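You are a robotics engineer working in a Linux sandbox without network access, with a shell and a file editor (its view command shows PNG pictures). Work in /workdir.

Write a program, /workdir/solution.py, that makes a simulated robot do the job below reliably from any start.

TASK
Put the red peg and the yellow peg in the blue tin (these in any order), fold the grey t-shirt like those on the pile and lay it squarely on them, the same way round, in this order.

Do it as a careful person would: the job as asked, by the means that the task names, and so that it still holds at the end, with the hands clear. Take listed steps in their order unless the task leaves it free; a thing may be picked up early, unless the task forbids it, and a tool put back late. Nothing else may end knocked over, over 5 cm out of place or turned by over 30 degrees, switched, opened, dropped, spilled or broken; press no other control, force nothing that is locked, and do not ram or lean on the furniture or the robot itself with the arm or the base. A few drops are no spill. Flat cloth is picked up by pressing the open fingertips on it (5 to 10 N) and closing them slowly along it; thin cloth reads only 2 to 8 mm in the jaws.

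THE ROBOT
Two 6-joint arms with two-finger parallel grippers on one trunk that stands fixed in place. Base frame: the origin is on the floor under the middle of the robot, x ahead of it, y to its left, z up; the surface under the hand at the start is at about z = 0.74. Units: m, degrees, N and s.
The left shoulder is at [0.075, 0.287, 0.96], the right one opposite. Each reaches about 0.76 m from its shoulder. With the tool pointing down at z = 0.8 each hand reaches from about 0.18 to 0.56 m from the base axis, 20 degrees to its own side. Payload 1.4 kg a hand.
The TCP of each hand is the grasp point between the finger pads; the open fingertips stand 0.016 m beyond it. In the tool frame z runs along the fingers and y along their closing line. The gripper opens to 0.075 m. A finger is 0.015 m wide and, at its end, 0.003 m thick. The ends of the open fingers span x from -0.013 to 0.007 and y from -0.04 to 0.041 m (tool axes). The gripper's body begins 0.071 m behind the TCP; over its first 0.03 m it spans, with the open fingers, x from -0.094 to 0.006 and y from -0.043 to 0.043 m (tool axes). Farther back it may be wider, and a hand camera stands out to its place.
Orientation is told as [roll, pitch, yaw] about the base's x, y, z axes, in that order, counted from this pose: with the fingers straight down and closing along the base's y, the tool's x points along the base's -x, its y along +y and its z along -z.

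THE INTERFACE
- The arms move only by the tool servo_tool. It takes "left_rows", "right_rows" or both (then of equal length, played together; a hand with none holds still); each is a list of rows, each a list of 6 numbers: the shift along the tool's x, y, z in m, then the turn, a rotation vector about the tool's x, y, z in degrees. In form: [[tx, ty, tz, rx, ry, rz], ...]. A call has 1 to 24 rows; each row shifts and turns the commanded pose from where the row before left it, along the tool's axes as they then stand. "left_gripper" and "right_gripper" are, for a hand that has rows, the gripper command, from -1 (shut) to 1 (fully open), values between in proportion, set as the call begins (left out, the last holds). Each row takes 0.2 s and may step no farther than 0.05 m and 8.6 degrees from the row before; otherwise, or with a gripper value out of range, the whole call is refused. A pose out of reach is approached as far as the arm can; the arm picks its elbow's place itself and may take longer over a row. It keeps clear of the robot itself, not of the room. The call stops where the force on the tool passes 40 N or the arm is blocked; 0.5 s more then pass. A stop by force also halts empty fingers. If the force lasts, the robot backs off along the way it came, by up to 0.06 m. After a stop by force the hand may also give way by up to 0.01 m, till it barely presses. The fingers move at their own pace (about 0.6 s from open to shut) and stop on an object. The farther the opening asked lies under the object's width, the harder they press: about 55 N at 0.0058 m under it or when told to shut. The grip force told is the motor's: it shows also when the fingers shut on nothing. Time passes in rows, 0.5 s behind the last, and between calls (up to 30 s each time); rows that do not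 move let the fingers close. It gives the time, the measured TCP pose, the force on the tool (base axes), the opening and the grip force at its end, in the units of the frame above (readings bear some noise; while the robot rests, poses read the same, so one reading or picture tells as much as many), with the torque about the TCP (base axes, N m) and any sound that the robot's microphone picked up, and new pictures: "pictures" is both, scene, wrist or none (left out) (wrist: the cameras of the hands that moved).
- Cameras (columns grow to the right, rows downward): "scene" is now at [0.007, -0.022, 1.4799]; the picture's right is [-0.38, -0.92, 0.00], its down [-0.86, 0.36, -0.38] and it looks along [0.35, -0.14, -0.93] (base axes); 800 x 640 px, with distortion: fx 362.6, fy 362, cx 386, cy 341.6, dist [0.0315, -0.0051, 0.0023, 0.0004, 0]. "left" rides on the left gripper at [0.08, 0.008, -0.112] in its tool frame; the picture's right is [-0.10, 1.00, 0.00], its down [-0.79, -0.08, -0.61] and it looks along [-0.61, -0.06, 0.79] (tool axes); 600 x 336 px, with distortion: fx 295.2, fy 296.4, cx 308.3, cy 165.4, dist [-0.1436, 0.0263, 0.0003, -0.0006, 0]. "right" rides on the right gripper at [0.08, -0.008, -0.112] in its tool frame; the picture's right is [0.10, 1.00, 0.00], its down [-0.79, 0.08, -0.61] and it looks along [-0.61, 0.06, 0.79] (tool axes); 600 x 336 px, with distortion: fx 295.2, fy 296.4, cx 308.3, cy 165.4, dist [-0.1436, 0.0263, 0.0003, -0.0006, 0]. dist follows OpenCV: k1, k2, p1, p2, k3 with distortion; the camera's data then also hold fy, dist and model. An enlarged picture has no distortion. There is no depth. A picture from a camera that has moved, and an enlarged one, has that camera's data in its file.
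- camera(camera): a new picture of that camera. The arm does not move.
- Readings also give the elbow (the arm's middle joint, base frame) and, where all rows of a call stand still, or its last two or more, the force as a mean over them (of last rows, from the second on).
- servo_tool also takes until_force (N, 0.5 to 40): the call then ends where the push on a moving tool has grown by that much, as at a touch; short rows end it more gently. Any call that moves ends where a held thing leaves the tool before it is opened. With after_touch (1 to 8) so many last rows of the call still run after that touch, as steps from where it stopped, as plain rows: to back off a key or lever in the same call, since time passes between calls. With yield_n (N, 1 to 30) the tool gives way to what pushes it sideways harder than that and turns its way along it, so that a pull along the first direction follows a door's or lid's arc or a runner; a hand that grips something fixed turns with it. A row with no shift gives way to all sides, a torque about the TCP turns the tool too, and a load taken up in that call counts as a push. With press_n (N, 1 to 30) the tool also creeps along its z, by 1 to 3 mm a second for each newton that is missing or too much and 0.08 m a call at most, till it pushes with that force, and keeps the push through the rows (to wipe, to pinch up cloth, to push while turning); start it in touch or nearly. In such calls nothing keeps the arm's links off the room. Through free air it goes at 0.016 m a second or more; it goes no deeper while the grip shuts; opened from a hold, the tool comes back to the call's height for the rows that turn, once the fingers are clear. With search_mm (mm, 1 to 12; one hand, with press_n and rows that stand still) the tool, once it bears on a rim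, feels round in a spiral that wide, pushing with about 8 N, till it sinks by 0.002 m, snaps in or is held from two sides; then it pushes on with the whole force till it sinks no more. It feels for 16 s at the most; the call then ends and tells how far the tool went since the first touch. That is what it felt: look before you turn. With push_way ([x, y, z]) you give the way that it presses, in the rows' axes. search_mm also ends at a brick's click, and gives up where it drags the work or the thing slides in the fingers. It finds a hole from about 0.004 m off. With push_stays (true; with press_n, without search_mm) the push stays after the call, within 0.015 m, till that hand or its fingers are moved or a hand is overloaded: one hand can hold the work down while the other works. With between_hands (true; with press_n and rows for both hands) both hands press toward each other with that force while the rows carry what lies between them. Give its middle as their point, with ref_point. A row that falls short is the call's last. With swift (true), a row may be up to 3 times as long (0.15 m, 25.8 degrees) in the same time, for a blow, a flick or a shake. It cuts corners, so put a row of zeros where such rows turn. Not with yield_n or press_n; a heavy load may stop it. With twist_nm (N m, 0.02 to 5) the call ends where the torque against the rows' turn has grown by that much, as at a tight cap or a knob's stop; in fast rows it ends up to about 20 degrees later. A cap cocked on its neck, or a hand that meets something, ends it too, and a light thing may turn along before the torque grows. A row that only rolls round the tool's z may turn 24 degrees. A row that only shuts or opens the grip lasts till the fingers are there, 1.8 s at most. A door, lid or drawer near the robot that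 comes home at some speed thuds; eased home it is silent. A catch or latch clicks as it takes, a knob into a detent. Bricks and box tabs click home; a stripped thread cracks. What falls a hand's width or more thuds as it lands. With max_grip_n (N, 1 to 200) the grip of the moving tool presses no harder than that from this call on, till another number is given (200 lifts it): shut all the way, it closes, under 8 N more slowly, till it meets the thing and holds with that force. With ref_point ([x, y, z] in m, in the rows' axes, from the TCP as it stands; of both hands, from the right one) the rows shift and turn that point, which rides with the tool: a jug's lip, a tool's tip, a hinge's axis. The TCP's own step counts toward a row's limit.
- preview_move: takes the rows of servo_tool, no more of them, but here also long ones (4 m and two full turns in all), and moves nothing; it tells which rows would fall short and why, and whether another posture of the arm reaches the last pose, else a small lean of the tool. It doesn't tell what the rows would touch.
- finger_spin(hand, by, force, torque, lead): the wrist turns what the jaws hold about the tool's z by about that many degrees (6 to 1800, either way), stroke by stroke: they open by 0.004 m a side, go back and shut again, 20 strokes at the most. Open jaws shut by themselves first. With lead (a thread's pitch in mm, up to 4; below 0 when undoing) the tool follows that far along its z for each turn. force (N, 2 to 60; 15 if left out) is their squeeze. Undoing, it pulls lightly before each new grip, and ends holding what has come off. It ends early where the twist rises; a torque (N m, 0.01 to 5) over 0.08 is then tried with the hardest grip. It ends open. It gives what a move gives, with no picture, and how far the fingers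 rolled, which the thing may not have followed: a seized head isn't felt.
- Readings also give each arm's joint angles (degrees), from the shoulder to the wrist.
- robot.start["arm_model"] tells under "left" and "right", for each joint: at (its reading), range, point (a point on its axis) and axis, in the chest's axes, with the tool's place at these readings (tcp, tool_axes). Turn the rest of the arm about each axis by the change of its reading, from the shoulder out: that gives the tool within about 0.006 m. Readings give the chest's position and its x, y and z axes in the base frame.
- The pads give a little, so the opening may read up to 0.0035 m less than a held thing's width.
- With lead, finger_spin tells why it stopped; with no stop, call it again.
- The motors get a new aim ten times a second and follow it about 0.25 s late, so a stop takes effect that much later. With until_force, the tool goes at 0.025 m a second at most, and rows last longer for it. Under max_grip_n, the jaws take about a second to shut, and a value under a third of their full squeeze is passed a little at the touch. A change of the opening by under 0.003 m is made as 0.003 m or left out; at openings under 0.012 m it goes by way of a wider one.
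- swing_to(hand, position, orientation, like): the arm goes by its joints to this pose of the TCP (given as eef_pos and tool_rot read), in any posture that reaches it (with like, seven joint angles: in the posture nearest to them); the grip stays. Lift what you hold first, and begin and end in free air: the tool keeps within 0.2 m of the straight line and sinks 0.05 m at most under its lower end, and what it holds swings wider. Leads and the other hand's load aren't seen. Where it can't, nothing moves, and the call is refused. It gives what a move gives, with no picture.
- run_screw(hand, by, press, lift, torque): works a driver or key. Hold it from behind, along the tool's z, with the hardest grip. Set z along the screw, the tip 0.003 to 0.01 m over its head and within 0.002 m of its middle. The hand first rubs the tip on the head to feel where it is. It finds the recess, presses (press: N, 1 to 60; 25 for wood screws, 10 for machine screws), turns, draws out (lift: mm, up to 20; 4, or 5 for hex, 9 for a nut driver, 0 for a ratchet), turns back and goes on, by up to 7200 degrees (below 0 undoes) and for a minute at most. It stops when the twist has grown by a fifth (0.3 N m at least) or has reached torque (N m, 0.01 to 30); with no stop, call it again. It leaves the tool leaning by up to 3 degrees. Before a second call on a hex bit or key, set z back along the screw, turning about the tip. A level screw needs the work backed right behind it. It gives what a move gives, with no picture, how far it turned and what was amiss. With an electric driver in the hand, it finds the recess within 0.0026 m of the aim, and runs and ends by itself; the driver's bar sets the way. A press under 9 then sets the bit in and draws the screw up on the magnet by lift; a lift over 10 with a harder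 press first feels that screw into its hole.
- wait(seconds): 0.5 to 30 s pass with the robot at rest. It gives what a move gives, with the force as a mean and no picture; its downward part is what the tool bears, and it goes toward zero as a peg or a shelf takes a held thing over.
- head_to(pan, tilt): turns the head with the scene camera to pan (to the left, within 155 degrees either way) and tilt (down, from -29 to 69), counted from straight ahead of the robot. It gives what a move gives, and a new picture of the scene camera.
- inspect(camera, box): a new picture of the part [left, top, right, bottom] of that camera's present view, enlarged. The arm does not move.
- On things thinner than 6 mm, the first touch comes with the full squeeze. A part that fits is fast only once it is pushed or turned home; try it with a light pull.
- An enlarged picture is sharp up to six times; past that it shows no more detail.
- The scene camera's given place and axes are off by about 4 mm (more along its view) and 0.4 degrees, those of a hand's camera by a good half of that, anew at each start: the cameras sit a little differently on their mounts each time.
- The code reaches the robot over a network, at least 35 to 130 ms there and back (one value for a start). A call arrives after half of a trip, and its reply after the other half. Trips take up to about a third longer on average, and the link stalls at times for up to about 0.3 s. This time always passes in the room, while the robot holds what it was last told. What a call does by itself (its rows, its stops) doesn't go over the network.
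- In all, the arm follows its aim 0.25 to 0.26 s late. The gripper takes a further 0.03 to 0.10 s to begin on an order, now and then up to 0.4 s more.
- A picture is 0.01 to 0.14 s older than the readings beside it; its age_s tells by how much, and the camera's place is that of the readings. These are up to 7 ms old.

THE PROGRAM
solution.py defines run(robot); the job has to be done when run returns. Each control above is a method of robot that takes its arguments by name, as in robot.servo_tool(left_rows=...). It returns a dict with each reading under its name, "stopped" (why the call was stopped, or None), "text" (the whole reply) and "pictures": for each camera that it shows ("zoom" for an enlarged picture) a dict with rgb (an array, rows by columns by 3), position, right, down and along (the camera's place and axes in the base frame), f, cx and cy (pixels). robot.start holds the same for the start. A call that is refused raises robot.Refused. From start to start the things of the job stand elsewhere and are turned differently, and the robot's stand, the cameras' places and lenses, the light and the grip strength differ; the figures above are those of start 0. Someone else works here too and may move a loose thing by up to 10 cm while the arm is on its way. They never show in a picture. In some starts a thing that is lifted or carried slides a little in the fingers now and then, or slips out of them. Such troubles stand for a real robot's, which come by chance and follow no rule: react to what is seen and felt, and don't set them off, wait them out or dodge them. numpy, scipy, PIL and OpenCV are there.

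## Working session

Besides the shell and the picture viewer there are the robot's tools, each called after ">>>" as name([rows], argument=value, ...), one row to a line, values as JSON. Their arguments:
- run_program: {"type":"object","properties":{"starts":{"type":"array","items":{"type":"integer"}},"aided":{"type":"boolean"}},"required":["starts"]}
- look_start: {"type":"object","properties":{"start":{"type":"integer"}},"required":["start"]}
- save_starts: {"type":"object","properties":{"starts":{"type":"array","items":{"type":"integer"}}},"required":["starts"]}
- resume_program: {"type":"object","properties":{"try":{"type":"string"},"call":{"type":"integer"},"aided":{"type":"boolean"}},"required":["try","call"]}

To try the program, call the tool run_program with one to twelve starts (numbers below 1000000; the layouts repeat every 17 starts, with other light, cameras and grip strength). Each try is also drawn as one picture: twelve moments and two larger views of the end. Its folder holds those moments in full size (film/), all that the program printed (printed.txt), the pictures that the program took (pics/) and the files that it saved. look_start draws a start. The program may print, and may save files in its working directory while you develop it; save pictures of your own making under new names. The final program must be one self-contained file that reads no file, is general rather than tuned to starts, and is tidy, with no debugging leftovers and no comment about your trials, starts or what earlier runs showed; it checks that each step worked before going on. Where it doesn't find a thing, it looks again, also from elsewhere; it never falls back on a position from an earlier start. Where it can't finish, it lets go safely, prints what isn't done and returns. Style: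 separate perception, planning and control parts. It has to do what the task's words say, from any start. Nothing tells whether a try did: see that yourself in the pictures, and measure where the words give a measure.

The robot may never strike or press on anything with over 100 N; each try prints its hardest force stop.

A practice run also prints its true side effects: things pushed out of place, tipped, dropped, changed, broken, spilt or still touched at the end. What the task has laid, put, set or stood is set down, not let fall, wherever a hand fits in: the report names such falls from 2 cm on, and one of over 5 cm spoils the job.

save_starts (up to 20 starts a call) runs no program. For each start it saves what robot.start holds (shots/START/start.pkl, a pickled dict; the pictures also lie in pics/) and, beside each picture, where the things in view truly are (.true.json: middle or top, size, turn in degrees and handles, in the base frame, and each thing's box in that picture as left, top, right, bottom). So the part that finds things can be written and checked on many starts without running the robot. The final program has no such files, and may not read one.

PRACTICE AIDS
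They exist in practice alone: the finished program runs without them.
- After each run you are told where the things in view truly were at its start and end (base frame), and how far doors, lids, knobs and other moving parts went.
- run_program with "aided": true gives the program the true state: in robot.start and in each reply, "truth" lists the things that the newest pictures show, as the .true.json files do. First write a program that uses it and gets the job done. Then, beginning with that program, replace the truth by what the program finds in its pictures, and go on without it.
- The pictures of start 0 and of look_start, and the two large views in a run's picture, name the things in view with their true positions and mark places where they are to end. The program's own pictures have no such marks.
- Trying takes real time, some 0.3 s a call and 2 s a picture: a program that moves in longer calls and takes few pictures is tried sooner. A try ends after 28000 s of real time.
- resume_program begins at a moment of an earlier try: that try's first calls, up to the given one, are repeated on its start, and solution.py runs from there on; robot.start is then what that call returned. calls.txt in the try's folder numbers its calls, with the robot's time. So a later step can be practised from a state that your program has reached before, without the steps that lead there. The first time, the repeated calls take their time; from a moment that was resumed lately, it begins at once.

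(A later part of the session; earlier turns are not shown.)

```bash
cd /workdir && cat src/3_plan.py
```

```text
# ======================================================================================
# Planning
# ======================================================================================

UPPER_ARM, FOREARM, ELBOW_OFFSET = 0.264, 0.2522, 13.8
WRIST_LINK, WRIST_TO_TCP = 0.074, np.array([0.044, 0, 0.1663])
# The outermost points of a hand in its tool frame: its camera, then its body's corners.
HAND_CORNERS = np.array([(x, side * y, z) for x, y, z in
                         ((0.097, 0.01, -0.128), (-0.092, 0.061, -0.061), (0.005, 0.061, -0.059))
                         for side in (-1, 1)])
HAND_CAMERA, CAMERA_RADIUS = np.array([0.08, 0, -0.112]), 0.035
WRIST_ROOM = 0.145          # between a wrist and the other arm
TRAVEL_HEIGHT = 0.85
GOOD_MARGIN = 10


def azimuth(hand, point):
    return heading(np.asarray(point)[:2] - SHOULDER[hand][:2])


def sag(hand, tip):
    """How far a stretched arm hangs below its readings."""
    return np.array([0, 0, -0.03 * max(0.0, distance(tip, SHOULDER[hand]) - 0.3)])


def grid(*ranges):
    return [values.ravel() for values in np.meshgrid(*ranges, indexing="ij")]


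def reach_margin(hand, tcp, axes):
    """The least of the mm left to the arm's full stretch and the degrees left to a joint's stop."""
    wrist = tcp - axes @ WRIST_TO_TCP - SHOULDER[hand]
    radius = np.linalg.norm(wrist[..., :2], axis=-1)
    outward = at_height(wrist[..., :2] / radius[..., None], 0)
    fingers, back = axes[..., 2], -axes[..., 0]
    pitch = np.arctan2(-(fingers * outward).sum(-1), -fingers[..., 2])
    sideways = np.arcsin(np.clip(np.cross(outward, fingers)[..., 2], -1, 1))
    ahead = np.cos(pitch)[..., None] * outward - np.sin(pitch)[..., None] * [0, 0, 1]
    roll = np.arctan2((back * np.cross(ahead, fingers)).sum(-1), (back * ahead).sum(-1))
    out, up = radius + WRIST_LINK * np.sin(pitch) - 0.02, wrist[..., 2] + WRIST_LINK * np.cos(pitch)
    span = np.hypot(out, up)

    def angle_between(a, b, opposite):
        return np.arccos(np.clip((a * a + b * b - opposite ** 2) / (2 * a * b), -1, 1))

    shoulder = np.degrees(np.arctan2(out, up) - angle_between(UPPER_ARM, span, FOREARM))
    elbow = 180 - np.degrees(angle_between(UPPER_ARM, FOREARM, span)) + ELBOW_OFFSET
    bend = 180 + np.degrees(pitch) - shoulder - elbow
    return np.min([1000 * (UPPER_ARM + FOREARM - span), 175 - elbow, 88 - np.abs(bend),
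                   88 - np.abs(np.degrees(sideways)), 118 - np.abs(np.degrees(roll))], axis=0)


def hand_corners(tcp, axes):
    return tcp[..., None, :] + np.einsum("...ij,kj->...ki", axes, HAND_CORNERS)


def plate_clearance(tcp, axes):
    x, y, z = np.moveaxis(hand_corners(tcp, axes), -1, 0)
    return np.max([x - PLATE_FRONT, z - PLATE_TOP, np.abs(y) - PLATE_HALF_WIDTH], axis=0).min(axis=-1)


def table_clearance(tcp, axes):
    camera = (tcp + axes @ HAND_CAMERA)[..., 2] - CAMERA_RADIUS
    return np.minimum(camera, hand_corners(tcp, axes)[..., 2].min(axis=-1) - 0.012) - TABLE


def shortfall(hand, tcp, axes, margin=GOOD_MARGIN):
    """By how much poses miss being well within reach and clear all round; zero if they don't."""
    clearance = np.minimum(plate_clearance(tcp, axes) - 0.014, table_clearance(tcp, axes))
    return np.maximum(0, margin - reach_margin(hand, tcp, axes)) + 1000 * np.maximum(0, -clearance)


def hand_pose(hand, tip, yaw, tilt, roll=0.0, level=False, partner=None, under=None):
    """The workable pose with the fingertips at tip that is nearest to these angles.

    With level, the roll is kept, so that both fingertips meet the cloth. With partner, the
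    place of the other hand's fingertips, the hand keeps to its own half of the room between.
    With under, the pose of the other hand, the wrist keeps clear of the arm that reaches past.
    """
    tip = np.asarray(tip, float)
    turns, tilts, rolls = grid(np.arange(-45, 46, 5), np.arange(-24, 49, 2),
                               [0] if level else np.arange(-32, 33, 4))
    axes = tool_axes(yaw + turns, tilt + tilts, roll + rolls)
    tcp = tip - tip_offset(axes)
    cost = (turns / 12) ** 2 + (tilts / 12) ** 2 + (rolls / 10) ** 2 + shortfall(hand, tcp, axes)
    if partner is not None:
        across = (hand_corners(tcp, axes) - tip)[..., :2] @ direction(heading(partner[:2] - tip[:2]))
        cost += 1000 * np.maximum(0, across.max(axis=1) - distance(partner, tip) / 2)
    if under is not None:
        arm = Frame(SHOULDER[OTHER[hand]][:2], azimuth(OTHER[hand], under.tcp - under.axes @ WRIST_TO_TCP))
        cost += 1000 * np.maximum(0, WRIST_ROOM - SIDE[hand] * arm.to_own(tcp - axes @ WRIST_TO_TCP)[:, 1])
    return Pose(tip, axes[np.argmin(cost)])


def within_reach(hand, pose):
    """The pose, drawn towards the shoulder and away from the plate as far as needed."""
    inward = -0.004 * at_height(direction(azimuth(hand, pose.tip)), 0)
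    while distance(pose.tip, SHOULDER[hand]) > 0.3 and reach_margin(hand, pose.tcp, pose.axes) < 4:
        pose = pose.shifted(inward)
    while plate_clearance(pose.tcp, pose.axes) < 0.01:
        pose = pose.shifted([0.003, 0, 0.002])
    return pose


def route(hand, start, goal, height=TRAVEL_HEIGHT, steps=8):
    """A way up to a free height, round the shoulder without swinging wide, and down to the goal."""
    def polar(pose):
        bearing = azimuth(hand, pose.tip)
        yaw, tilt, roll = pose.angles
        return np.array([bearing, distance(pose.tip, SHOULDER[hand]), max(pose.tip[2], height),
                         wrap(yaw - bearing), tilt, roll])

    poses, side = [], SIDE[hand]
    widest = max(side * start.tip[1], side * goal.tip[1], 0.45)
    for bearing, radius, z, yaw, tilt, roll in np.linspace(polar(start), polar(goal), steps + 1):
        outward = side * direction(bearing)[1]
        if outward > 0:
            radius = min(radius, (widest - side * SHOULDER[hand][1]) / outward)
        tip = at_height(SHOULDER[hand][:2] + radius * direction(bearing), z)
        poses.append(within_reach(hand, Pose(tip, tool_axes(bearing + yaw, tilt, roll))))
    return poses + [goal]


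# Where the arms hide nothing from the scene camera.
PARKED = {"left": Pose(np.array([0.25, 0.42, 0.985]), tool_axes(20, 10)),
          "right": Pose(np.array([0.07, -0.57, 0.965]), tool_axes(-88, 10))}


# ---------------------------------------------------------------------------- pegs

@dataclass(frozen=True)
class HeldPeg:
    """A peg's middle and its axes (along, across, up), in the tool frame."""
    middle: np.ndarray
    axes: np.ndarray

    @staticmethod
    def taken(peg, pose):
        yaw = pose.angles[0]
        along = direction(yaw + wrap(peg.yaw - yaw, 180))
        lengthwise = at_height(direction(yaw), 0)
        reach = (peg.origin - pose.tcp[:2]) @ along
        middle = reach * lengthwise + [0, 0, TABLE + PEG_SIZE[2] / 2 - pose.tcp[2]]
        axes = np.array([lengthwise, np.cross([0, 0, 1], lengthwise), [0, 0, 1]])
        return HeldPeg(middle @ pose.axes, axes @ pose.axes)

    @property
    def corners(self):
        signs = np.transpose(grid((-1, 1), (-1, 1), (-1, 1)))
        return self.middle + (signs * PEG_SIZE / 2) @ self.axes

    def slid(self, by):
        return HeldPeg(self.middle + by * self.axes[0], self.axes)


def plan_peg_grasp(hand, peg, tin):
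    """A grasp across the peg; the farther the tin, the flatter, and the nearer to one end."""
    far = distance(tin.origin, SHOULDER[hand])
    tilt = np.interp(far, [0.5, 0.6, 0.7], [10, 22, 30])
    from_middle = np.interp(far, [0.6, 0.74], [0, 0.022])
    yaws, tilts, rolls = grid((peg.yaw, peg.yaw + 180), np.arange(0, 41, 2), np.arange(-20, 21, 4))
    axes = tool_axes(yaws, tilts, rolls)
    fingers = axes[:, :, 2]
    beyond = fingers[:, :2] * (PEG_SIZE[2] / 2 - 0.003) / -fingers[:, 2:]
    tips = at_height(peg.origin - from_middle * direction(yaws).T + beyond, TABLE + 0.003)
    tcp = tips - tip_offset(axes)
    best = np.argmin(((tilts - tilt) / 12) ** 2 + (rolls / 5) ** 2
                     + (wrap(yaws - azimuth(hand, peg.origin)) / 60) ** 2
                     + shortfall(hand, tcp, axes) + shortfall(hand, tcp + [0, 0, 0.04], axes, 2))
    return Pose(tips[best], axes[best])


def plan_peg_release(hand, tin, held, lane):
    """The pose that brings the held peg lowest and clearest into the tin; lane picks its half."""
    turns, tilts, nearer, aside = grid(np.arange(-45, 46, 5), np.arange(8, 65, 2),
                                       np.arange(0, 0.03, 0.004), np.arange(0, 0.017, 0.004))
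    yaws = azimuth(hand, tin.origin) + turns
    axes = tool_axes(yaws, tilts)
    along, across = direction(yaws).T, direction(yaws + 90).T
    spots = tin.origin - nearer[:, None] * along + lane * aside[:, None] * across
    footprint = np.stack([spots + a * PEG_SIZE[0] / 2 * along + b * PEG_SIZE[1] / 2 * across
                          for a in (-1, 1) for b in (-1, 1)], axis=1)
    room = (TIN_INSIDE / 2 - np.abs(tin.to_own(footprint))).min(axis=(1, 2))

    fingers = np.transpose(grid([0.007], [-0.016, 0.016], np.arange(0.016, -0.07, -0.006)))
    tcp = at_height(spots, TIN_FLOOR) - axes @ held.middle
    points = tcp[:, None] + np.einsum("nij,kj->nki", axes, np.vstack([held.corners, fingers]))
    inside = (np.abs(tin.to_own(points)) < TIN_INSIDE / 2 - 0.002).all(axis=-1)
    fall = (np.where(inside, TIN_FLOOR, TIN_RIM) + 0.004 - points[..., 2]).max(axis=1)
    fall += np.maximum(0, -0.008 - table_clearance(tcp + fall[:, None] * [0, 0, 1], axes))
    tcp[:, 2] += fall
    stretch = np.maximum(0, 6 - reach_margin(hand, tcp, axes))
    best = np.argmax(1000 * (np.minimum(room, 0.013) + 0.25 * aside - 0.15 * fall) - stretch)
    return Pose(tcp[best] + tip_offset(axes[best]) - 0.005 * at_height(along[best], 0), axes[best])


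def plan_tin_lookout(hand, tin, release):
    """A pose over the tin's near side from which the hand's camera sees the tin round the fingers."""
    yaw, tilt, _ = release.angles
    back = min(0.05 * np.tan(np.radians(min(tilt + 30, 80))), 0.125)
    return hand_pose(hand, at_height(tin.origin - back * direction(yaw), TIN_RIM + 0.035), yaw, tilt - 3)


# ---------------------------------------------------------------------------- folding

# Where the sides are pinched, in the shirt's frame (left side).
SLEEVE_GRIP, HEM_GRIP = np.array([0.37, 0.262]), np.array([0.03, 0.173])
SIDE_OPENING, EDGE_OPENING = 0.04, 0.055
GATHERED = 0.014            # the cloth is held this far inside the middle of a pinch
FOLD_ANGLES = (30, 60, 90, 120, 150, 170)


def plan_work_place(shirt, tin):
    """Where the shirt is to lie for folding: both hands reach both sides, clear of the tin."""
    fold = FOLDED_SIZE[1] / 2
    sleeve_v = SLEEVE_GRIP[1] - GATHERED - 2 * fold
    reached = (("left", (SLEEVE_GRIP[0], -sleeve_v)), ("left", HEM_GRIP * [1, -1]),
               ("right", (SLEEVE_GRIP[0], sleeve_v)))
    nearest = max(PLATE_FRONT + 0.065, shirt.origin[0] - 0.02)
    options = []
    for x, y in zip(*grid(nearest + np.arange(0, 0.021, 0.005), np.arange(-0.2, 0.1, 0.005))):
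        place = Frame(np.array([x, y]), 0.0)
        cost = sum(max(0, distance(place.to_base(point), SHOULDER[hand]) - 0.58) ** 2
                   for hand, point in reached)
        pull = place.origin - shirt.origin
        cost += 3 * max(0, 2.2 * pull[0] - pull[1]) ** 2     # a pull at the side must go sideways
        if tin is not None:
            corners = place.to_own(tin_shell(tin))
            strip = Box(np.array([SHIRT_LENGTH / 2 - 0.01, -0.2]), 0, np.array([SHIRT_LENGTH - 0.02, 0.4 + 2 * fold]))
            cost += 100 * max(0, 0.025 - signed_distance(strip.polygon, corners).min()) ** 2
        options.append((cost, place))
    return min(options, key=lambda option: option[0])[1]


def hanging_loss(height, tautness=0.12):
    """How much nearer than its length a dragged cloth's edge is when it is held that high."""
    length = np.sqrt(height ** 2 + 2 * tautness * height)
    return length - tautness * np.arcsinh(length / tautness)


def inward_finger(pose, middle):
    """The level direction, along the closing line, of the finger that is nearer the middle."""
    way = direction(pose.angles[0] + 90)
    return way * np.sign(way @ (middle - pose.tip[:2]))


def held_spot(shirt, pinch):
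    """The spot of the shirt that a pinch holds, in the shirt's frame."""
    inward = inward_finger(pinch, shirt.to_base([SHIRT_LENGTH / 2, 0]))
    return shirt.to_own(pinch.tip[:2] + GATHERED * inward)


def flap_arc(shirt, held, fold_v, angles):
    """The points through which a held spot of the shirt passes over the fold line."""
    radius = held[1] - fold_v
    return [at_height(shirt.to_base([held[0], fold_v + radius * direction(angle)[0]]),
                      TABLE + 0.006 + 0.87 * abs(radius) * direction(angle)[1]) for angle in angles]


def hand_path(hand, tips, first, last, under=None):
    """Poses through tips, with the hand's angles going over from first to last."""
    angles = np.linspace(first, last, len(tips) + 1)[1:]
    return [hand_pose(hand, tip, *wanted, under=other)
            for tip, wanted, other in zip(tips, angles, under or [None] * len(tips))]


def plan_side_pinches(shirt, hand):
    """The pinches on that hand's side of the shirt: the other hand's at the hem, its own at the sleeve."""
    sleeve_angles, hem_angles = {"left": ((-18, 20), (0, -25)), "right": ((18, 22), (-45, 20))}[hand]
    sleeve_tip, hem_tip = at_height(shirt.to_base([SLEEVE_GRIP, HEM_GRIP] * np.array([1, SIDE[hand]])), TABLE)
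    sleeve = hand_pose(hand, sleeve_tip, *sleeve_angles, level=True)
    return {OTHER[hand]: hand_pose(OTHER[hand], hem_tip, *hem_angles, level=True, under=sleeve), hand: sleeve}


def plan_left_fold(shirt, place, pinches):
    """Lift the left side, drag the shirt to its place by it, and fold it in."""
    jobs = {"left": (SLEEVE_GRIP, (0.372, 0.222), 0.115, 0.107, (-15, 28, 0), (-30, 40, 0)),
            "right": (HEM_GRIP, (0.034, 0.149), 0.04, 0.1, (5, -5, 35), (5, -5, 45))}
    paths = {}
    for hand, (grip, held, height, fold, dragging, laying) in jobs.items():
        start = shirt.to_base([grip[0], grip[1] - hanging_loss(height)])
        drag = at_height(np.linspace(start, place.to_base(held), 3), TABLE + height)
        arc = flap_arc(place, grip - [0, GATHERED], fold, FOLD_ANGLES[2:])
        paths[hand] = (hand_path(hand, drag, pinches[hand].angles, dragging)
                       + hand_path(hand, arc, dragging, laying))
    return paths


def plan_right_fold(shirt, left_fold, pinches):
    """Fold the right side in, so that the strip is as wide as the shirts of the pile."""
    fold = np.clip(np.interp(SLEEVE_GRIP[0], [0, NECK], left_fold) - FOLDED_SIZE[1], -0.125, -0.095)
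    sleeve = hand_path("right", flap_arc(shirt, held_spot(shirt, pinches["right"]), fold, FOLD_ANGLES),
                       pinches["right"].angles, (30, 40, 0))
    hem = hand_path("left", flap_arc(shirt, held_spot(shirt, pinches["left"]) + [0.005, 0], -0.097, FOLD_ANGLES),
                    pinches["left"].angles, (35, -15, -30), under=sleeve)
    return {"left": hem, "right": sleeve}


def turning_spots(yaw):
    """Where the hands press on the strip, from its middle, for a quarter turn from that yaw on."""
    spot = np.array([0.11, -0.045 if wrap(yaw) > -45 and wrap(yaw) < 90 else 0.045])
    return {"right": spot, "left": -spot}


def plan_turning_way(strip, near_end, room, things):
    """The places through which the strip turns clockwise till its collar points at the robot."""
    turn = wrap(180 - strip.yaw + 135) - 135
    yaws = strip.yaw + np.linspace(0, turn, max(2, round(abs(turn) / 22.5)) + 1)
    rim = np.linspace(strip.polygon, np.roll(strip.polygon, 1, axis=0), 7)[1:].reshape(-1, 2)
    rim = strip.to_own(rim)

    def places(middles):
        return [Box(middle, yaw, strip.size) for middle, yaw in zip([strip.origin, *middles.reshape(-1, 2)], yaws)]

    def residuals(middles):
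        way = places(middles)
        points = np.vstack([place.to_base(rim) for place in way[1:]])
        stretch = [distance(place.to_base(spot), SHOULDER[hand])
                   for place in way[1:] for hand, spot in turning_spots(place.yaw + 45).items()]
        return np.concatenate([
            0.7 * np.diff([place.origin for place in way], axis=0).ravel(),
            (way[-1].origin - [near_end + strip.size[0] / 2, -0.05]) * [10, 0.5],
            3 * np.maximum(0, np.array(stretch) - 0.58),
            0.7 * np.minimum(0, room.clearance(points) - 0.01),
            *[5 * np.minimum(0, signed_distance(thing, points) - 0.03) for thing in things]])

    return places(least_squares(residuals, np.tile(strip.origin, len(yaws) - 1), diff_step=1e-3, max_nfev=30).x)


def plan_turning_stroke(way):
    """Both hands' poses as they press on the strip and take it through these places."""
    paths, middle = {}, way[len(way) // 2]
    for hand, spot in turning_spots(way[0].yaw).items():
        yaw = azimuth(hand, middle.to_base(spot)) - middle.yaw
        paths[hand] = [hand_pose(hand, at_height(place.to_base(spot), TABLE + 0.008), yaw + place.yaw, 10,
                                 partner=place.to_base(-spot)) for place in way]
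    return paths


def edge_pinch(hand, point, outward, tilt, inside=0.012, lean=7, partner=None):
    """A pinch over a thick edge: one finger on the table outside it and one on the cloth."""
    bearing = azimuth(hand, point)
    yaw = bearing + wrap(heading(outward) + 90 - bearing, 180)
    outer_finger = np.sign(direction(yaw + 90) @ outward)
    tip = at_height(point - inside * outward, TABLE + 0.008)
    return hand_pose(hand, tip, yaw, tilt, -lean * outer_finger, level=True, partner=partner)


def plan_end_pinches(outline, outward, from_side, inside, splay=0, lean=7):
    """Pinches for both hands over the end of a bundle that faces that way, next to its corners."""
    leftward = direction(wrap(heading(outward), 180) + 90)
    corners = {hand: outline.extreme((outward + side * leftward) / np.sqrt(2)) for hand, side in SIDE.items()}
    points = {}
    for hand, side in SIDE.items():
        across = corners[hand] @ leftward - side * from_side
        near = np.abs(outline.contour @ leftward - across) < 0.008
        points[hand] = across * leftward + (outline.contour[near] @ outward).max() * outward
    pinches = {}
    for hand, side in SIDE.items():
        way = direction(heading(outward + side * np.tan(np.radians(splay)) * leftward))
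        pinches[hand] = edge_pinch(hand, points[hand], way, 25, inside, lean, points[OTHER[hand]])
    return pinches


def plan_both_hands(frame, profile, half_span, angles):
    """Paths side by side along a frame's u; profile and the left hand's angles go by waypoint."""
    return {hand: [hand_pose(hand, at_height(frame.to_base([u, side * half_span]), z),
                             side * yaw + frame.yaw, tilt, side * roll,
                             partner=frame.to_base([u, -side * half_span]))
                   for (u, z), (yaw, tilt, roll) in zip(profile, angles)]
            for hand, side in SIDE.items()}
```

```bash
cd /workdir && cat src/2_see.py
```

```text
# ======================================================================================
# Perception
# ======================================================================================

def disc(radius):
    size = 2 * max(1, int(round(radius))) + 1
    return cv2.getStructuringElement(cv2.MORPH_ELLIPSE, (size, size))


def opened(mask, radius):
    return cv2.morphologyEx(mask.astype(np.uint8), cv2.MORPH_OPEN, disc(radius)) > 0


def closed(mask, radius):
    return cv2.morphologyEx(mask.astype(np.uint8), cv2.MORPH_CLOSE, disc(radius)) > 0


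def grown(mask, radius):
    return cv2.dilate(mask.astype(np.uint8), disc(radius)) > 0


def contours(mask, least=30):
    """The outer contours of a mask's patches of at least so many pixels, largest first."""
    found, _ = cv2.findContours(mask.astype(np.uint8), cv2.RETR_EXTERNAL, cv2.CHAIN_APPROX_NONE)
    found = sorted(found, key=cv2.contourArea, reverse=True)
    return [contour[:, 0] for contour in found if cv2.contourArea(contour) >= least]


def enclosing_box(points):
    """The smallest rectangle round points, with its u along the longer side."""
    centre, size, angle = cv2.minAreaRect(np.float32(points * 1000))
    yaw = angle if size[0] >= size[1] else angle + 90
    return Box(np.array(centre) / 1000, wrap(yaw, 180), np.sort(size)[::-1] / 1000)


class Picture:
    """A camera's picture, with its geometry and with the colours that tell the things apart.

    Colours are ratios between channels and are counted from the green table's, so they hold
    in shadow and under a colour cast.
    """

    def __init__(self, data):
        self.position = np.array(data["position"], float)
        self.axes = np.array([data["right"], data["down"], data["along"]], float)
        self.focal = np.array([data["f"], data.get("fy", data["f"])], float)
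        self.centre = np.array([data["cx"], data["cy"]], float)
        self.lens = np.array(data.get("dist", np.zeros(5)), float)
        smooth = cv2.GaussianBlur(np.float32(data["rgb"]), (0, 0), 1.0)
        red, green, blue = np.moveaxis(np.log(smooth + 6), -1, 0)
        self.shape, self.brightness = red.shape, red
        greenness = green - (red + blue) / 2
        sample = (greenness > 0.15) & (greenness < 0.35) & (red < green)
        if not sample.any():
            sample = np.ones(self.shape, bool)
        greenness, reddish, yellowish = (channel - np.median(channel[sample])
                                         for channel in (greenness, red - green, green - blue))
        self.table = opened((greenness > -0.11) & (reddish < 0.25), 1)
        self.masks = {"red": (reddish > 0.55) & (reddish - 1.3 * yellowish > 0.55),
                      "yellow": (yellowish > 0.3) & (reddish > 0.12) & (greenness > 0.02),
                      "blue": (reddish + yellowish < -0.33) & (reddish < 0.03)}

    def project(self, points):
        local = (np.asarray(points, float) - self.position) @ self.axes.T
        x, y = np.moveaxis(local[..., :2] / np.maximum(local[..., 2:], 1e-3), -1, 0)
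        k1, k2, p1, p2, k3 = self.lens
        r2 = np.minimum(x * x + y * y, 3)
        gain = 1 + r2 * (k1 + r2 * (k2 + r2 * k3))
        bent = [x * gain + 2 * p1 * x * y + p2 * (r2 + 2 * x * x),
                y * gain + 2 * p2 * x * y + p1 * (r2 + 2 * y * y)]
        return np.stack(bent, axis=-1) * self.focal + self.centre

    def rays(self, pixels):
        flat = (np.reshape(pixels, (-1, 1, 2)) - self.centre) / self.focal
        return at_height(cv2.undistortPoints(flat, np.eye(3), self.lens)[:, 0], 1) @ self.axes

    def on_level(self, pixels, z):
        """Where the pixels' rays meet the level z."""
        rays = self.rays(pixels)
        reach = (z - self.position[2]) / np.minimum(rays[:, 2:], -0.02)
        return self.position[:2] + rays[:, :2] * reach

    def pixels_per_metre(self, point):
        return self.focal[0] / max((point - self.position) @ self.axes[2], 0.05)

    def sample(self, image, points):
        """An image's values at the pixels of points; zero outside the picture."""
        rows_columns = self.project(points)[:, ::-1].T
        return ndimage.map_coordinates(np.float32(image), rows_columns, order=1)

    def filled(self, pixels):
        mask = np.zeros(self.shape, np.uint8)
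        cv2.fillPoly(mask, [np.int32(pixels)], 1)
        return mask > 0

    def table_top(self):
        """The part of the picture that the table spans, with what lies on it."""
        patches = contours(opened(self.table, 3), least=0.01 * self.table.size)
        if not patches:
            return np.zeros(self.shape, bool)
        return self.filled(cv2.convexHull(np.vstack(patches)))

    def without_border(self, mask, width=4):
        inner = np.zeros(self.shape, bool)
        inner[width:-width, width:-width] = True
        return mask & inner


# ---------------------------------------------------------------------------- pegs and tin

def peg_patches(picture, colour):
    """Patches of a peg's colour, as boxes on the table."""
    mask = opened(closed(picture.masks[colour] & picture.table_top(), 2), 1)
    return [enclosing_box(picture.on_level(contour, TABLE + PEG_SIZE[2] / 2))
            for contour in contours(mask)]


def find_peg(picture, colour):
    """The peg of that colour, lying free on the table."""
    pegs = [box for box in peg_patches(picture, colour)
            if 0.055 < box.size[0] < 0.125 and 0.008 < box.size[1] < 0.05]
    return min(pegs, key=lambda box: abs(box.size[0] - PEG_SIZE[0]), default=None)


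def tin_shell(tin):
    """Points round the tin's foot and rim."""
    half = TIN_INSIDE / 2 + TIN_WALL
    corner = half - [(0, 0.008), (0.0024, 0.0024), (0.008, 0)]
    ring = tin.to_base(np.vstack([corner * signs for signs in ((1, 1), (1, -1), (-1, 1), (-1, -1))]))
    return np.vstack([at_height(ring, TABLE), at_height(ring, TIN_RIM)])


def silhouette(picture, points):
    pixels = picture.project(points)
    return pixels[cv2.convexHull(np.float32(pixels), returnPoints=False)[:, 0]]


def find_tin(picture):
    """The inside of the blue tin, from a picture of the scene camera."""
    best, best_share = None, 0.55
    for contour in contours(closed(opened(picture.masks["blue"], 1), 2), least=150):
        rough = enclosing_box(picture.on_level(contour, (TABLE + TIN_RIM) / 2))
        if not 0.08 < rough.size[1] <= rough.size[0] < 0.19:
            continue
        edge = contour[::max(1, len(contour) // 100)]
        unit = picture.pixels_per_metre(at_height(rough.origin, TABLE))

        def misfit(place):
            shell = tin_shell(Frame(place[:2], place[2]))
            return signed_distance(silhouette(picture, shell), edge) / unit

        for yaw in (-65, -20, 25, 70):
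            place = robust_fit(misfit, [*rough.origin, yaw], [0.02, 0.02, 30], (0.006, 0.002))
            share = np.mean(np.exp(-(misfit(place) / 0.003) ** 2))
            if share > best_share:
                best, best_share = Box(place[:2], wrap(place[2], 180), TIN_INSIDE), share
    return best


def peg_is_in_tin(picture, colour, tin):
    """Whether the peg shows within the tin's rim, and nowhere across it."""
    rim = picture.project(at_height(tin.polygon, TIN_RIM))
    unit = picture.pixels_per_metre(at_height(tin.origin, TIN_RIM))
    pixels = np.argwhere(opened(picture.masks[colour], 1))[:, ::-1]
    if not len(pixels):
        return False
    gaps = signed_distance(rim, pixels) / unit
    inside, across = np.sum(gaps < 0), np.sum((gaps > 0.004) & (gaps < 0.04))
    return inside / unit ** 2 > 1e-4 and across < 0.03 * inside


# ---------------------------------------------------------------------------- cloth

@dataclass(frozen=True)
class Outline:
    """A patch of cloth: all of its contour, and the points of it that border on bare table."""
    contour: np.ndarray
    edge: np.ndarray
    z: float

    @property
    def area(self):
        return cv2.contourArea(np.float32(self.contour))

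    @property
    def middle(self):
        moments = cv2.moments(np.float32(self.contour))
        return np.array([moments["m10"], moments["m01"]]) / moments["m00"]

    def extreme(self, way):
        """The point that lies farthest that way."""
        reach = self.contour @ way
        return self.contour[reach > reach.max() - 0.002].mean(axis=0)


def cloth_outlines(picture, z, least_on_table=0.4):
    """The light patches on the table that are large enough for a garment."""
    unit = picture.pixels_per_metre(np.array([0.45, -0.2, TABLE]))
    top = picture.table_top()
    weight = np.float32(picture.table)
    blur = (int(0.3 * unit) | 1,) * 2
    table_brightness = cv2.blur(picture.brightness * weight, blur) / (cv2.blur(weight, blur) + 1e-6)
    dark = opened(~picture.table & (picture.brightness < table_brightness), 0.012 * unit)
    coloured = grown(opened(np.any(list(picture.masks.values()), axis=0), 0.002 * unit), 2)
    cloth = opened(top & ~picture.table & ~grown(dark, 2) & ~coloured, 0.004 * unit)
    bordering = picture.without_border(grown(picture.table, 2) & ~grown(~top, 0.004 * unit))
    outlines = []
    for contour in contours(cloth, least=0.012 * unit ** 2):
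        contour = contour[::max(1, int(0.003 * unit))]
        points = picture.on_level(contour, z)
        on_table = bordering[contour[:, 1], contour[:, 0]]
        if on_table.mean() > least_on_table:
            outlines.append(Outline(points, points[on_table], z))
    return outlines


def outline_near(picture, place, z):
    outlines = [outline for outline in cloth_outlines(picture, z)
                if signed_distance(outline.contour, place)[0] < 0.05]
    return min(outlines, key=lambda outline: distance(outline.middle, place), default=None)


def share_on(polygon, points):
    """The share of points that lie on the polygon's outline."""
    return np.mean(np.abs(signed_distance(polygon, points)) < 0.007)


EDGE_SCALES = (0.03, 0.01, 0.003)


def find_flat_shirt(picture):
    """The frame at the middle of the flat shirt's hem, and the shirt's outline."""
    polygon = shirt_polygon()
    for outline in cloth_outlines(picture, TABLE + LAYER):
        if outline.area < 0.12:
            continue
        place = robust_fit(
            lambda p: signed_distance(polygon, Frame(p[:2], p[2]).to_own(outline.edge)),
            [*(outline.middle - [SHIRT_LENGTH / 2, 0]), 0], [0.1, 0.1, 30], EDGE_SCALES)
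        shirt = Frame(place[:2], place[2])
        if share_on(polygon, shirt.to_own(outline.edge)) > 0.5:
            return shirt, outline
    return None


def find_half_folded_shirt(picture, expected):
    """The shirt's frame, its outline, and the v of its left fold at hem and shoulder."""
    outline = outline_near(picture, expected.to_base([SHIRT_LENGTH / 2, 0]), TABLE + LAYER)
    if outline is None:
        return None
    fold = FOLDED_SIZE[1] / 2
    place = robust_fit(
        lambda p: signed_distance(shirt_polygon(p[3:]), Frame(p[:2], p[2]).to_own(outline.edge)),
        [*expected.origin, expected.yaw, fold, fold], [0.05, 0.05, 15, 0.02, 0.02], EDGE_SCALES)
    shirt, left_fold = Frame(place[:2], place[2]), place[3:]
    if share_on(shirt_polygon(left_fold), shirt.to_own(outline.edge)) < 0.4:
        return None
    return shirt, outline, left_fold


def fit_box(outline, expected):
    """The rectangle along an outline; of its ways round, the one nearest the expected."""
    rough = enclosing_box(outline.contour)
    period = 180 if expected.size[0] > 1.5 * expected.size[1] else 90
    yaw = expected.yaw + wrap(rough.yaw - expected.yaw, period)
    place = robust_fit(
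        lambda p: signed_distance(Box(p[:2], p[2], p[3:]).polygon, outline.edge),
        [*outline.middle, yaw, *expected.size], [0.05, 0.05, 20, 0.03, 0.03], (0.03, 0.012, 0.005))
    return Box(place[:2], place[2], place[3:])


def find_bundle(picture, expected, z):
    """The rectangle and the outline of the folded shirt."""
    outline = outline_near(picture, expected.origin, z)
    return None if outline is None else (fit_box(outline, expected), outline)


def find_pile(picture, shirt_at):
    """The rectangle and the outline of the pile, which is apart from the shirt being folded."""
    piles = []
    for outline in cloth_outlines(picture, PILE_TOP - 0.008):
        if signed_distance(outline.contour, shirt_at)[0] < 0:
            continue
        box = fit_box(outline, Box(outline.middle, 0, FOLDED_SIZE))
        if np.abs(box.size - FOLDED_SIZE).max() < 0.035 and share_on(box.polygon, outline.edge) > 0.5:
            middle = box.to_base([(FOLDED_SIZE[0] - box.size[0]) / 3, 0])   # its collar end slopes away
            piles.append((Box(middle, box.yaw, FOLDED_SIZE), outline))
    return min(piles, key=lambda pile: distance(pile[0].origin, shirt_at), default=None)


def find_strip_end(picture, polygon, expected):
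    """The frame at the end of a strip that has this outline; the hands may hide a part of it."""
    edges = [outline.edge for outline in cloth_outlines(picture, TABLE + LAYER, least_on_table=0.03)]
    points = np.vstack([np.zeros((0, 2))] + edges)
    points = points[(np.abs(expected.to_own(points) + [0.03, 0]) < [0.1, 0.16]).all(axis=1)]
    if len(points) < 15:
        return None

    def misfit(place):
        return signed_distance(polygon, Frame(place[:2], place[2]).to_own(points))

    guesses = expected.to_base([(u, v) for u in (-0.03, 0, 0.03) for v in (-0.02, 0.02)])
    places = [robust_fit(misfit, [*guess, expected.yaw], [0.03, 0.02, 4], (0.008, 0.003)) for guess in guesses]
    place = max(places, key=lambda place: np.exp(-(misfit(place) / 0.004) ** 2).sum())
    return Frame(place[:2], place[2]) if np.sum(np.abs(misfit(place)) < 0.004) >= 15 else None


class Room:
    """The bare table and the place of the shirt, by a picture of the scene camera."""

    CORNER, CELL, CELLS = np.array([0.0, -0.9]), 0.005, (200, 300)

    def __init__(self, picture, shirt):
        points = self.CORNER + self.CELL * np.indices(self.CELLS).reshape(2, -1).T
        bare = picture.sample(picture.table, at_height(points, TABLE)) > 0.5
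        taken = ~bare & (signed_distance(shirt.polygon, points) > 0.02)
        taken = opened(taken.reshape(self.CELLS), 0.02 / self.CELL)     # stains don't count
        self.depth = self.CELL * (ndimage.distance_transform_edt(~taken) - ndimage.distance_transform_edt(taken))

    def clearance(self, points):
        return ndimage.map_coordinates(self.depth, ((points - self.CORNER) / self.CELL).T, order=1, mode="nearest")


def find_table_edge(picture, y):
    """The x from which on the table shows, at that y."""
    xs = np.arange(PLATE_FRONT, 0.5, 0.002)
    shows = picture.sample(picture.table_top(), at_height(np.c_[xs, np.full(len(xs), y)], TABLE))
    return float(xs[np.argmax(shows > 0.5)])


# ---------------------------------------------------------------------------- from a hand

# Where a hand's own fingers show in its camera, as shares of the picture's width and height.
FINGERS_IN_VIEW = np.array([(0.41, 0.33), (0.625, 0.33), (0.83, 0.74), (0.83, 1), (0.2, 1), (0.2, 0.74)])
SHUT_FINGERS_IN_VIEW = np.array([(0.47, 0.35), (0.565, 0.35), (0.71, 0.76), (0.72, 1), (0.31, 1), (0.32, 0.76)])


def seen_from(error, tip, points):
    """Points as the readings place them for a hand that is off by error (shift, then turn)."""
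    turn = Rotation.from_rotvec(error[3:], degrees=True).as_matrix()
    return (points - tip - error[:3]) @ turn + tip


def hand_error(picture, tip, outline, radius):
    """How far a hand's fingertips truly lie from tip, by where its camera shows an outline."""
    near = np.linalg.norm(outline.edge - tip[:2], axis=1) < radius
    points = at_height(outline.edge[near], outline.z)
    table = np.uint8(closed(picture.table, 2))
    gaps = cv2.distanceTransform(table, cv2.DIST_L2, 5) - cv2.distanceTransform(1 - table, cv2.DIST_L2, 5)
    gaps = cv2.GaussianBlur(gaps, (0, 0), 1.5)
    in_view = picture.without_border(~picture.filled(FINGERS_IN_VIEW * picture.shape[::-1]), 12)
    points = points[picture.sample(in_view, points) > 0.5]
    if len(points) < 12:
        return None

    def misfit(error):
        pixels = picture.project(seen_from(error, tip, points))
        return ndimage.map_coordinates(gaps, pixels[:, ::-1].T, order=1, mode="nearest")

    error = robust_fit(misfit, np.zeros(6), [0.008] * 3 + [3.5] * 3, (20, 10, 5, 2.5))
    trusted = np.mean(np.abs(misfit(error)) < 4) > 0.4 and np.abs(error[:3]).max() < 0.03
    return error[:3] if trusted else None


def tin_from_hand(picture, tip, expected):
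    """The tin, placed as the readings of the hand whose camera shows it would place it."""
    blue = closed(opened(picture.masks["blue"], 1), 2)
    hidden = (grown(picture.masks["red"] | picture.masks["yellow"], 3)
              | picture.filled(SHUT_FINGERS_IN_VIEW * picture.shape[::-1]))
    parts = contours(blue & picture.table_top(), least=150)
    if not parts:
        return None
    pixels = np.vstack(parts)
    hull = cv2.convexHull(pixels)[:, 0]
    edge = pixels[signed_distance(np.float64(hull), pixels) > -2]
    edge = edge[picture.without_border(~hidden)[edge[:, 1], edge[:, 0]]]
    if len(edge) < 40:
        return None
    edge = edge[::max(1, len(edge) // 150)]
    rough = picture.on_level(hull.mean(axis=0), (TABLE + TIN_RIM) / 2)[0]

    def misfit(place):
        shell = seen_from(np.r_[0, 0, place[3:], 0], tip, tin_shell(Frame(place[:2], place[2])))
        return signed_distance(silhouette(picture, shell), edge)

    best, best_share = None, 0.5
    for guess in (expected.origin, rough):
        place = robust_fit(misfit, [*guess, expected.yaw, 0, 0, 0],
                           [0.03, 0.03, 10, 0.006, 3, 3], (20, 6, 2))
        share = np.mean(np.abs(misfit(place)) < 2.5)
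        if share > best_share:
            best, best_share = Box(place[:2], place[2], TIN_INSIDE), share + 0.1
    return best


def peg_in_hand(picture, colour, middle, along):
    """How far the held peg's middle lies from that point, along the peg; None if not seen."""
    parts = contours(closed(opened(picture.masks[colour], 1), 3), least=100)
    if not parts:
        return None
    across = np.cross(along, picture.position - middle)
    normal = np.cross(across, along)
    rays = picture.rays(np.vstack(parts))
    points = picture.position + rays * ((middle - picture.position) @ normal / (rays @ normal))[:, None]
    points = points[np.abs((points - middle) @ across) < 0.02 * np.linalg.norm(across)]
    if not len(points):
        return None
    ends = np.percentile((points - middle) @ along, [1, 99])
    return float(ends.mean()) if abs(ends[1] - ends[0] - PEG_SIZE[0]) < 0.035 else None


class Eyes:
    """Takes the scene camera's pictures, and looks again when a thing is not found."""

    HEAD_POSES = ((-20, 62), (0, 55), (-40, 55))

    def __init__(self, robot):
        self.robot = robot
        self.head = None
        self.overview = None

    def whole(self, head=HEAD_POSES[0]):
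        if head == self.head:
            reply = self.robot.camera(camera="scene")
        else:
            reply = self.robot.head_to(pan=head[0], tilt=head[1])
        self.head, self.overview = head, Picture(reply["pictures"]["scene"])
        return self.overview

    def close_up(self, place, radius):
        if self.head != self.HEAD_POSES[0]:
            self.whole()
        ring = at_height([place[:2] + radius * direction(a) for a in range(0, 360, 30)], TABLE)
        pixels = self.overview.project(ring)
        limit = np.array(self.overview.shape[::-1])
        low = np.clip(pixels.min(axis=0), 0, limit - 60)
        high = np.clip(pixels.max(axis=0), low + 60, limit)
        reply = self.robot.inspect(camera="scene", box=[int(x) for x in (*low, *high)])
        return Picture(reply["pictures"]["zoom"])

    def pictures(self, place, radius):
        if place is not None:
            yield self.close_up(place, radius)
        for head in self.HEAD_POSES:
            yield self.whole(head)

    def find(self, name, finder, place=None, radius=0.35):
        """What finder makes of the first picture that shows the thing."""
        for picture in self.pictures(place, radius):
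            found = finder(picture)
            if found is not None:
                return found
        raise Setback(f"the {name} was not found")
```

```bash
cd /workdir && ls runs | tail -8 && for s in 3 0; do echo "=== $s"; awk '/^== 2/,/^== 3/' runs/032_start$s/log.txt | cut -c1-220; done
```

```text
031_start8
031_start9
032_start0
032_start1
032_start3
032_start7
032_start8
032_start9
=== 3
== 2 fold the shirt's left side in; after call 45; tin=Box([0.6638 0.291 ],-3.9,[0.104 0.094]) shirt=None bundle=None pile=None
 46    0.0 camer pic:scene 
   > find_flat_shirt: (Frame([ 0.1978 -0.0826],0.2), Outline(area 0.2081))
 47    0.0 inspe pic:zoom 
   > find_flat_shirt: (Frame([ 0.1975 -0.0835],0.3), Outline(area 0.1974))
   > plan_work_place: Frame([0.23 0.  ],0.0)
 48   69.5 servo r24 [ 0.348 -0.033  0.869] [-17. -18.   0.] F[-2. -1.  1.] w40.0 g0 
 49   71.4 servo r7 [0.221 0.085 0.783] [ -4. -25.  -1.] F[ 0. -0.  0.] w40.0 g0 
      d r[-6. -5. -1.]
 50    0.0 camer pic:right 
   > fit [ 1. -3.  0.] [-0.   0.  -0.2] 18 0.5
 51   72.7 servo r3 [0.227 0.094 0.756] [ -5. -24.   1.] F[-3. -1.  2.] w40.0 g0 
      d r[ 2.  2. -0.]
 52   74.0 servo r4 [0.223 0.093 0.742] [ -6. -27.   0.] F[ 2. -4. 10.] w39.8 g0 P 
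      d r[-2.  1. -3.]
 53   75.0 servo r2 [0.223 0.093 0.742] [ -6. -27.   0.] F[-1. -4.  8.] w39.8 g0 P 
 54   76.2 servo r3 [0.216 0.079 0.742] [ -7. -28.   1.] F[3. 3. 7.] w39.8 g0 P 
      d r[-5.  5.  0.]
 55   77.3 servo r1 [0.215 0.074 0.741] [ -7. -28.  -1.] F[-2. -3.  6.] w12.2 g1 P 
 56   82.9 servo r1 [0.215 0.073 0.742] [ -7. -29.  -0.] F[-1. -1.  9.] w4.4 g12 
 57   87.5 servo l19 [0.555 0.179 0.791] [-19.  18.  -0.] F[-0. -1.  1.] w39.8 g0 
      d l[-11.  -1.   5.]
 58    0.0 camer pic:left 
   > fit [12. -1.  6.] [ 4.8 -0.1 -0.6] 69 0.99
 59   88.7 servo l3 [0.56  0.178 0.749] [-18.  21.   0.] F[-1.  0.  1.] w39.8 g0 
      d l[ 7. -3. -2.]
 60   89.7 servo l2 [0.558 0.179 0.746] [-18.  21.   0.] F[ 4. -2.  2.] w39.8 g0 
      d l[ 4. -2. -2.]
 61   90.8 servo l2 [0.552 0.182 0.748] [-18.  19.  -0.] F[-2.  1. -0.] w39.8 g0 
      d l[-1.  1.  0.]
 62   92.2 servo l4 [0.552 0.182 0.742] [-18.  19.   0.] F[-3.  1. 15.] w39.8 g0 P 
      d l[-2.  1.  4.]
 63   93.1 servo l2 [0.552 0.181 0.743] [-18.  19.   0.] F[-1.  1. 11.] w39.8 g0 P 
 64   94.3 servo l3 [0.551 0.169 0.745] [-19.  20.   2.] F[2. 2. 9.] w39.5 g0 P 
      d l[5. 7. 1.]
 65   95.5 servo l1 [0.549 0.165 0.744] [-18.  20.   1.] F[-4.  0.  8.] w11.7 g0 P 
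 66  101.0 servo l1 [0.55  0.164 0.743] [-18.  20.   1.] F[-3.  1.  8.] w1.8 g2 
 67  106.9 servo l24 [0.584 0.012 0.831] [-24.  35.  -1.] F[-0.  1.  1.] w0.0 g40 r24 [0.267 0.063 0.771] [ 5. -3. 40.] F[-1.  0.  1.] w3.9 g10 
 68  108.4 servo l5 [ 0.585 -0.026  0.767] [-28.  39.  -1.] F[-0.  1.  1.] w0.0 g40 r5 [0.266 0.048 0.749] [ 5. -5. 45.] F[ 1. -0.  5.] w3.9 g9 
      d l[-3.  5. -4.] r[ 8.  3. -4.]
SETBACK the shirt slipped out of the left hand
== end; after call 68; tin=Box([0.6638 0.291 ],-3.9,[0.104 0.094]) shirt=Frame([0.23 0.  ],0.0) bundle=None pile=None
 69  113.8 servo l24 [0.36  0.401 0.95 ] [10. 17. -0.] F[3. 0. 0.] w0.0 g40 r24 [ 0.228 -0.547  0.936] [-69.   7.  11.] F[ 1. -2.  0.] w3.6 g8 
 70  115.6 servo l6 [0.259 0.421 0.975] [19. 11. -1.] F[1. 0. 1.] w0.0 g40 r6 [ 0.075 -0.573  0.957] [-88.  10.   1.] F[ 0. -1.  0.] w3.6 g8 
      d l[  9.   1. -10.] r[ 5. -3. -8.]
=== 0
== 2 fold the shirt's left side in; after call 45; tin=Box([0.6254 0.163 ],-11.0,[0.104 0.094]) shirt=None bundle=None pile=None
 46    0.0 camer pic:scene 
   > find_flat_shirt: (Frame([ 0.1847 -0.1861],-0.2), Outline(area 0.2084))
 47    0.0 inspe pic:zoom 
   > find_flat_shirt: (Frame([ 0.1844 -0.1867],-0.1), Outline(area 0.1990))
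   > plan_work_place: Frame([ 0.23 -0.03],0.0)
 48   71.5 servo r24 [ 0.238 -0.04   0.853] [ -3. -23.  -1.] F[-2. -1.  1.] w40.0 g0 
 49   72.8 servo r3 [ 0.211 -0.021  0.782] [  0. -25.  -2.] F[-0.  0.  0.] w40.0 g0 
      d r[-4. -7.  1.]
 50    0.0 camer pic:right 
 51   74.1 servo r3 [ 0.217 -0.011  0.754] [  1. -24.   1.] F[-2. -2.  1.] w40.0 g0 
      d r[ 2.  3. -3.]
 52   75.5 servo r4 [ 0.211 -0.013  0.739] [ -0. -27.   0.] F[ 2. -1.  6.] w40.0 g0 P 
      d r[-3.  1. -6.]
 53   76.5 servo r2 [ 0.21  -0.013  0.738] [ -1. -27.   0.] F[ 2. -0.  8.] w40.0 g0 P 
 54   77.7 servo r3 [ 0.204 -0.029  0.738] [ -3. -29.  -0.] F[1. 3. 6.] w39.9 g0 P 
      d r[-5.  3.  0.]
 55   79.3 servo r1 [ 0.203 -0.034  0.737] [ -2. -29.  -1.] F[-1. -2. 10.] w11.0 g2 P 
 56   84.9 servo r1 [ 0.202 -0.034  0.737] [ -2. -29.  -1.] F[ 1.  0. 10.] w4.2 g13 
 57   89.5 servo l19 [0.541 0.072 0.788] [-19.  19.  -0.] F[-0.  1.  1.] w40.1 g0 
      d l[-14.  -3.   1.]
 58    0.0 camer pic:left 
   > fit [ 9. -1.  1.] [2.4 0.4 0.7] 76 0.58
 59   90.9 servo l3 [0.55  0.074 0.756] [-18.  21.   0.] F[ 2. -1.  0.] w40.1 g0 
      d l[ 5. -2.  1.]
 60   91.9 servo l2 [0.55  0.075 0.753] [-18.  21.  -0.] F[ 2. -0. -1.] w40.1 g0 
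      d l[ 5. -0.  1.]
 61   92.9 servo l2 [0.546 0.076 0.751] [-18.  20.  -0.] F[ 2. -1. -0.] w40.1 g0 
      d l[ 1.  0. -2.]
 62   94.3 servo l4 [0.543 0.078 0.741] [-18.  19.   0.] F[-2.  1. 10.] w40.0 g0 P 
      d l[-3.  2. -2.]
 63   95.3 servo l2 [0.543 0.077 0.741] [-18.  19.   0.] F[-4.  2.  9.] w40.0 g0 P 
 64   96.5 servo l3 [0.543 0.059 0.741] [-18.  21.   0.] F[-2.  4.  6.] w39.9 g0 P 
      d l[6. 1. 0.]
 65   98.4 servo l1 [0.542 0.055 0.741] [-18.  21.   0.] F[ 0. -0. 11.] w11.7 g0 P 
 66  104.0 servo l1 [0.543 0.054 0.741] [-18.  21.  -0.] F[-3.  2. 10.] w3.4 g21 
 67  109.8 servo l24 [0.585 0.047 0.851] [-21.  31.   0.] F[-4.  1. -1.] w3.4 g20 r24 [0.267 0.056 0.781] [ 5. -2. 38.] F[ 1.  2. -1.] w3.9 g10 
 68  112.2 servo l9 [ 0.585 -0.053  0.76 ] [-29.  38.   0.] F[-2.  1.  1.] w3.3 g20 r9 [0.27  0.017 0.745] [ 6. -4. 45.] F[-0. -1.  3.] w3.9 g10 
      d l[-6.  8. -8.] r[10.  5. -7.]
 69  113.1 servo l1 [ 0.592 -0.061  0.767] [-30.  40.  -0.] F[-4.  4. -0.] w3.3 g21 r1 [0.263 0.011 0.747] [ 5. -5. 45.] F[ 2.  1. -2.] w3.9 g10 
      d l[ 1. -0. -1.] r[ 3. -1. -4.]
 70  114.5 servo l1 [ 0.593 -0.061  0.768] [-30.  40.  -0.] F[ 0. -0.  0.] w28.3 g0 r1 [0.262 0.015 0.753] [ 6. -5. 47.] F[0. 0. 2.] w27.6 g0 
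 71  116.0 servo l4 [ 0.592 -0.085  0.833] [-31.  45.  -0.] F[ 3. -2. -1.] w28.3 g0 r4 [ 0.264 -0.005  0.817] [ 5. -5. 46.] F[ 0.  0. -2.] w27.8 g0 
      d l[-1. -4. -4.] r[ 2. -0. -3.]
== 3 fold its right side in; after call 71; tin=Box([0.6254 0.163 ],-11.0,[0.104 0.094]) shirt=Frame([ 0.23 -0.03],0.0) bundle=None pile=None
```

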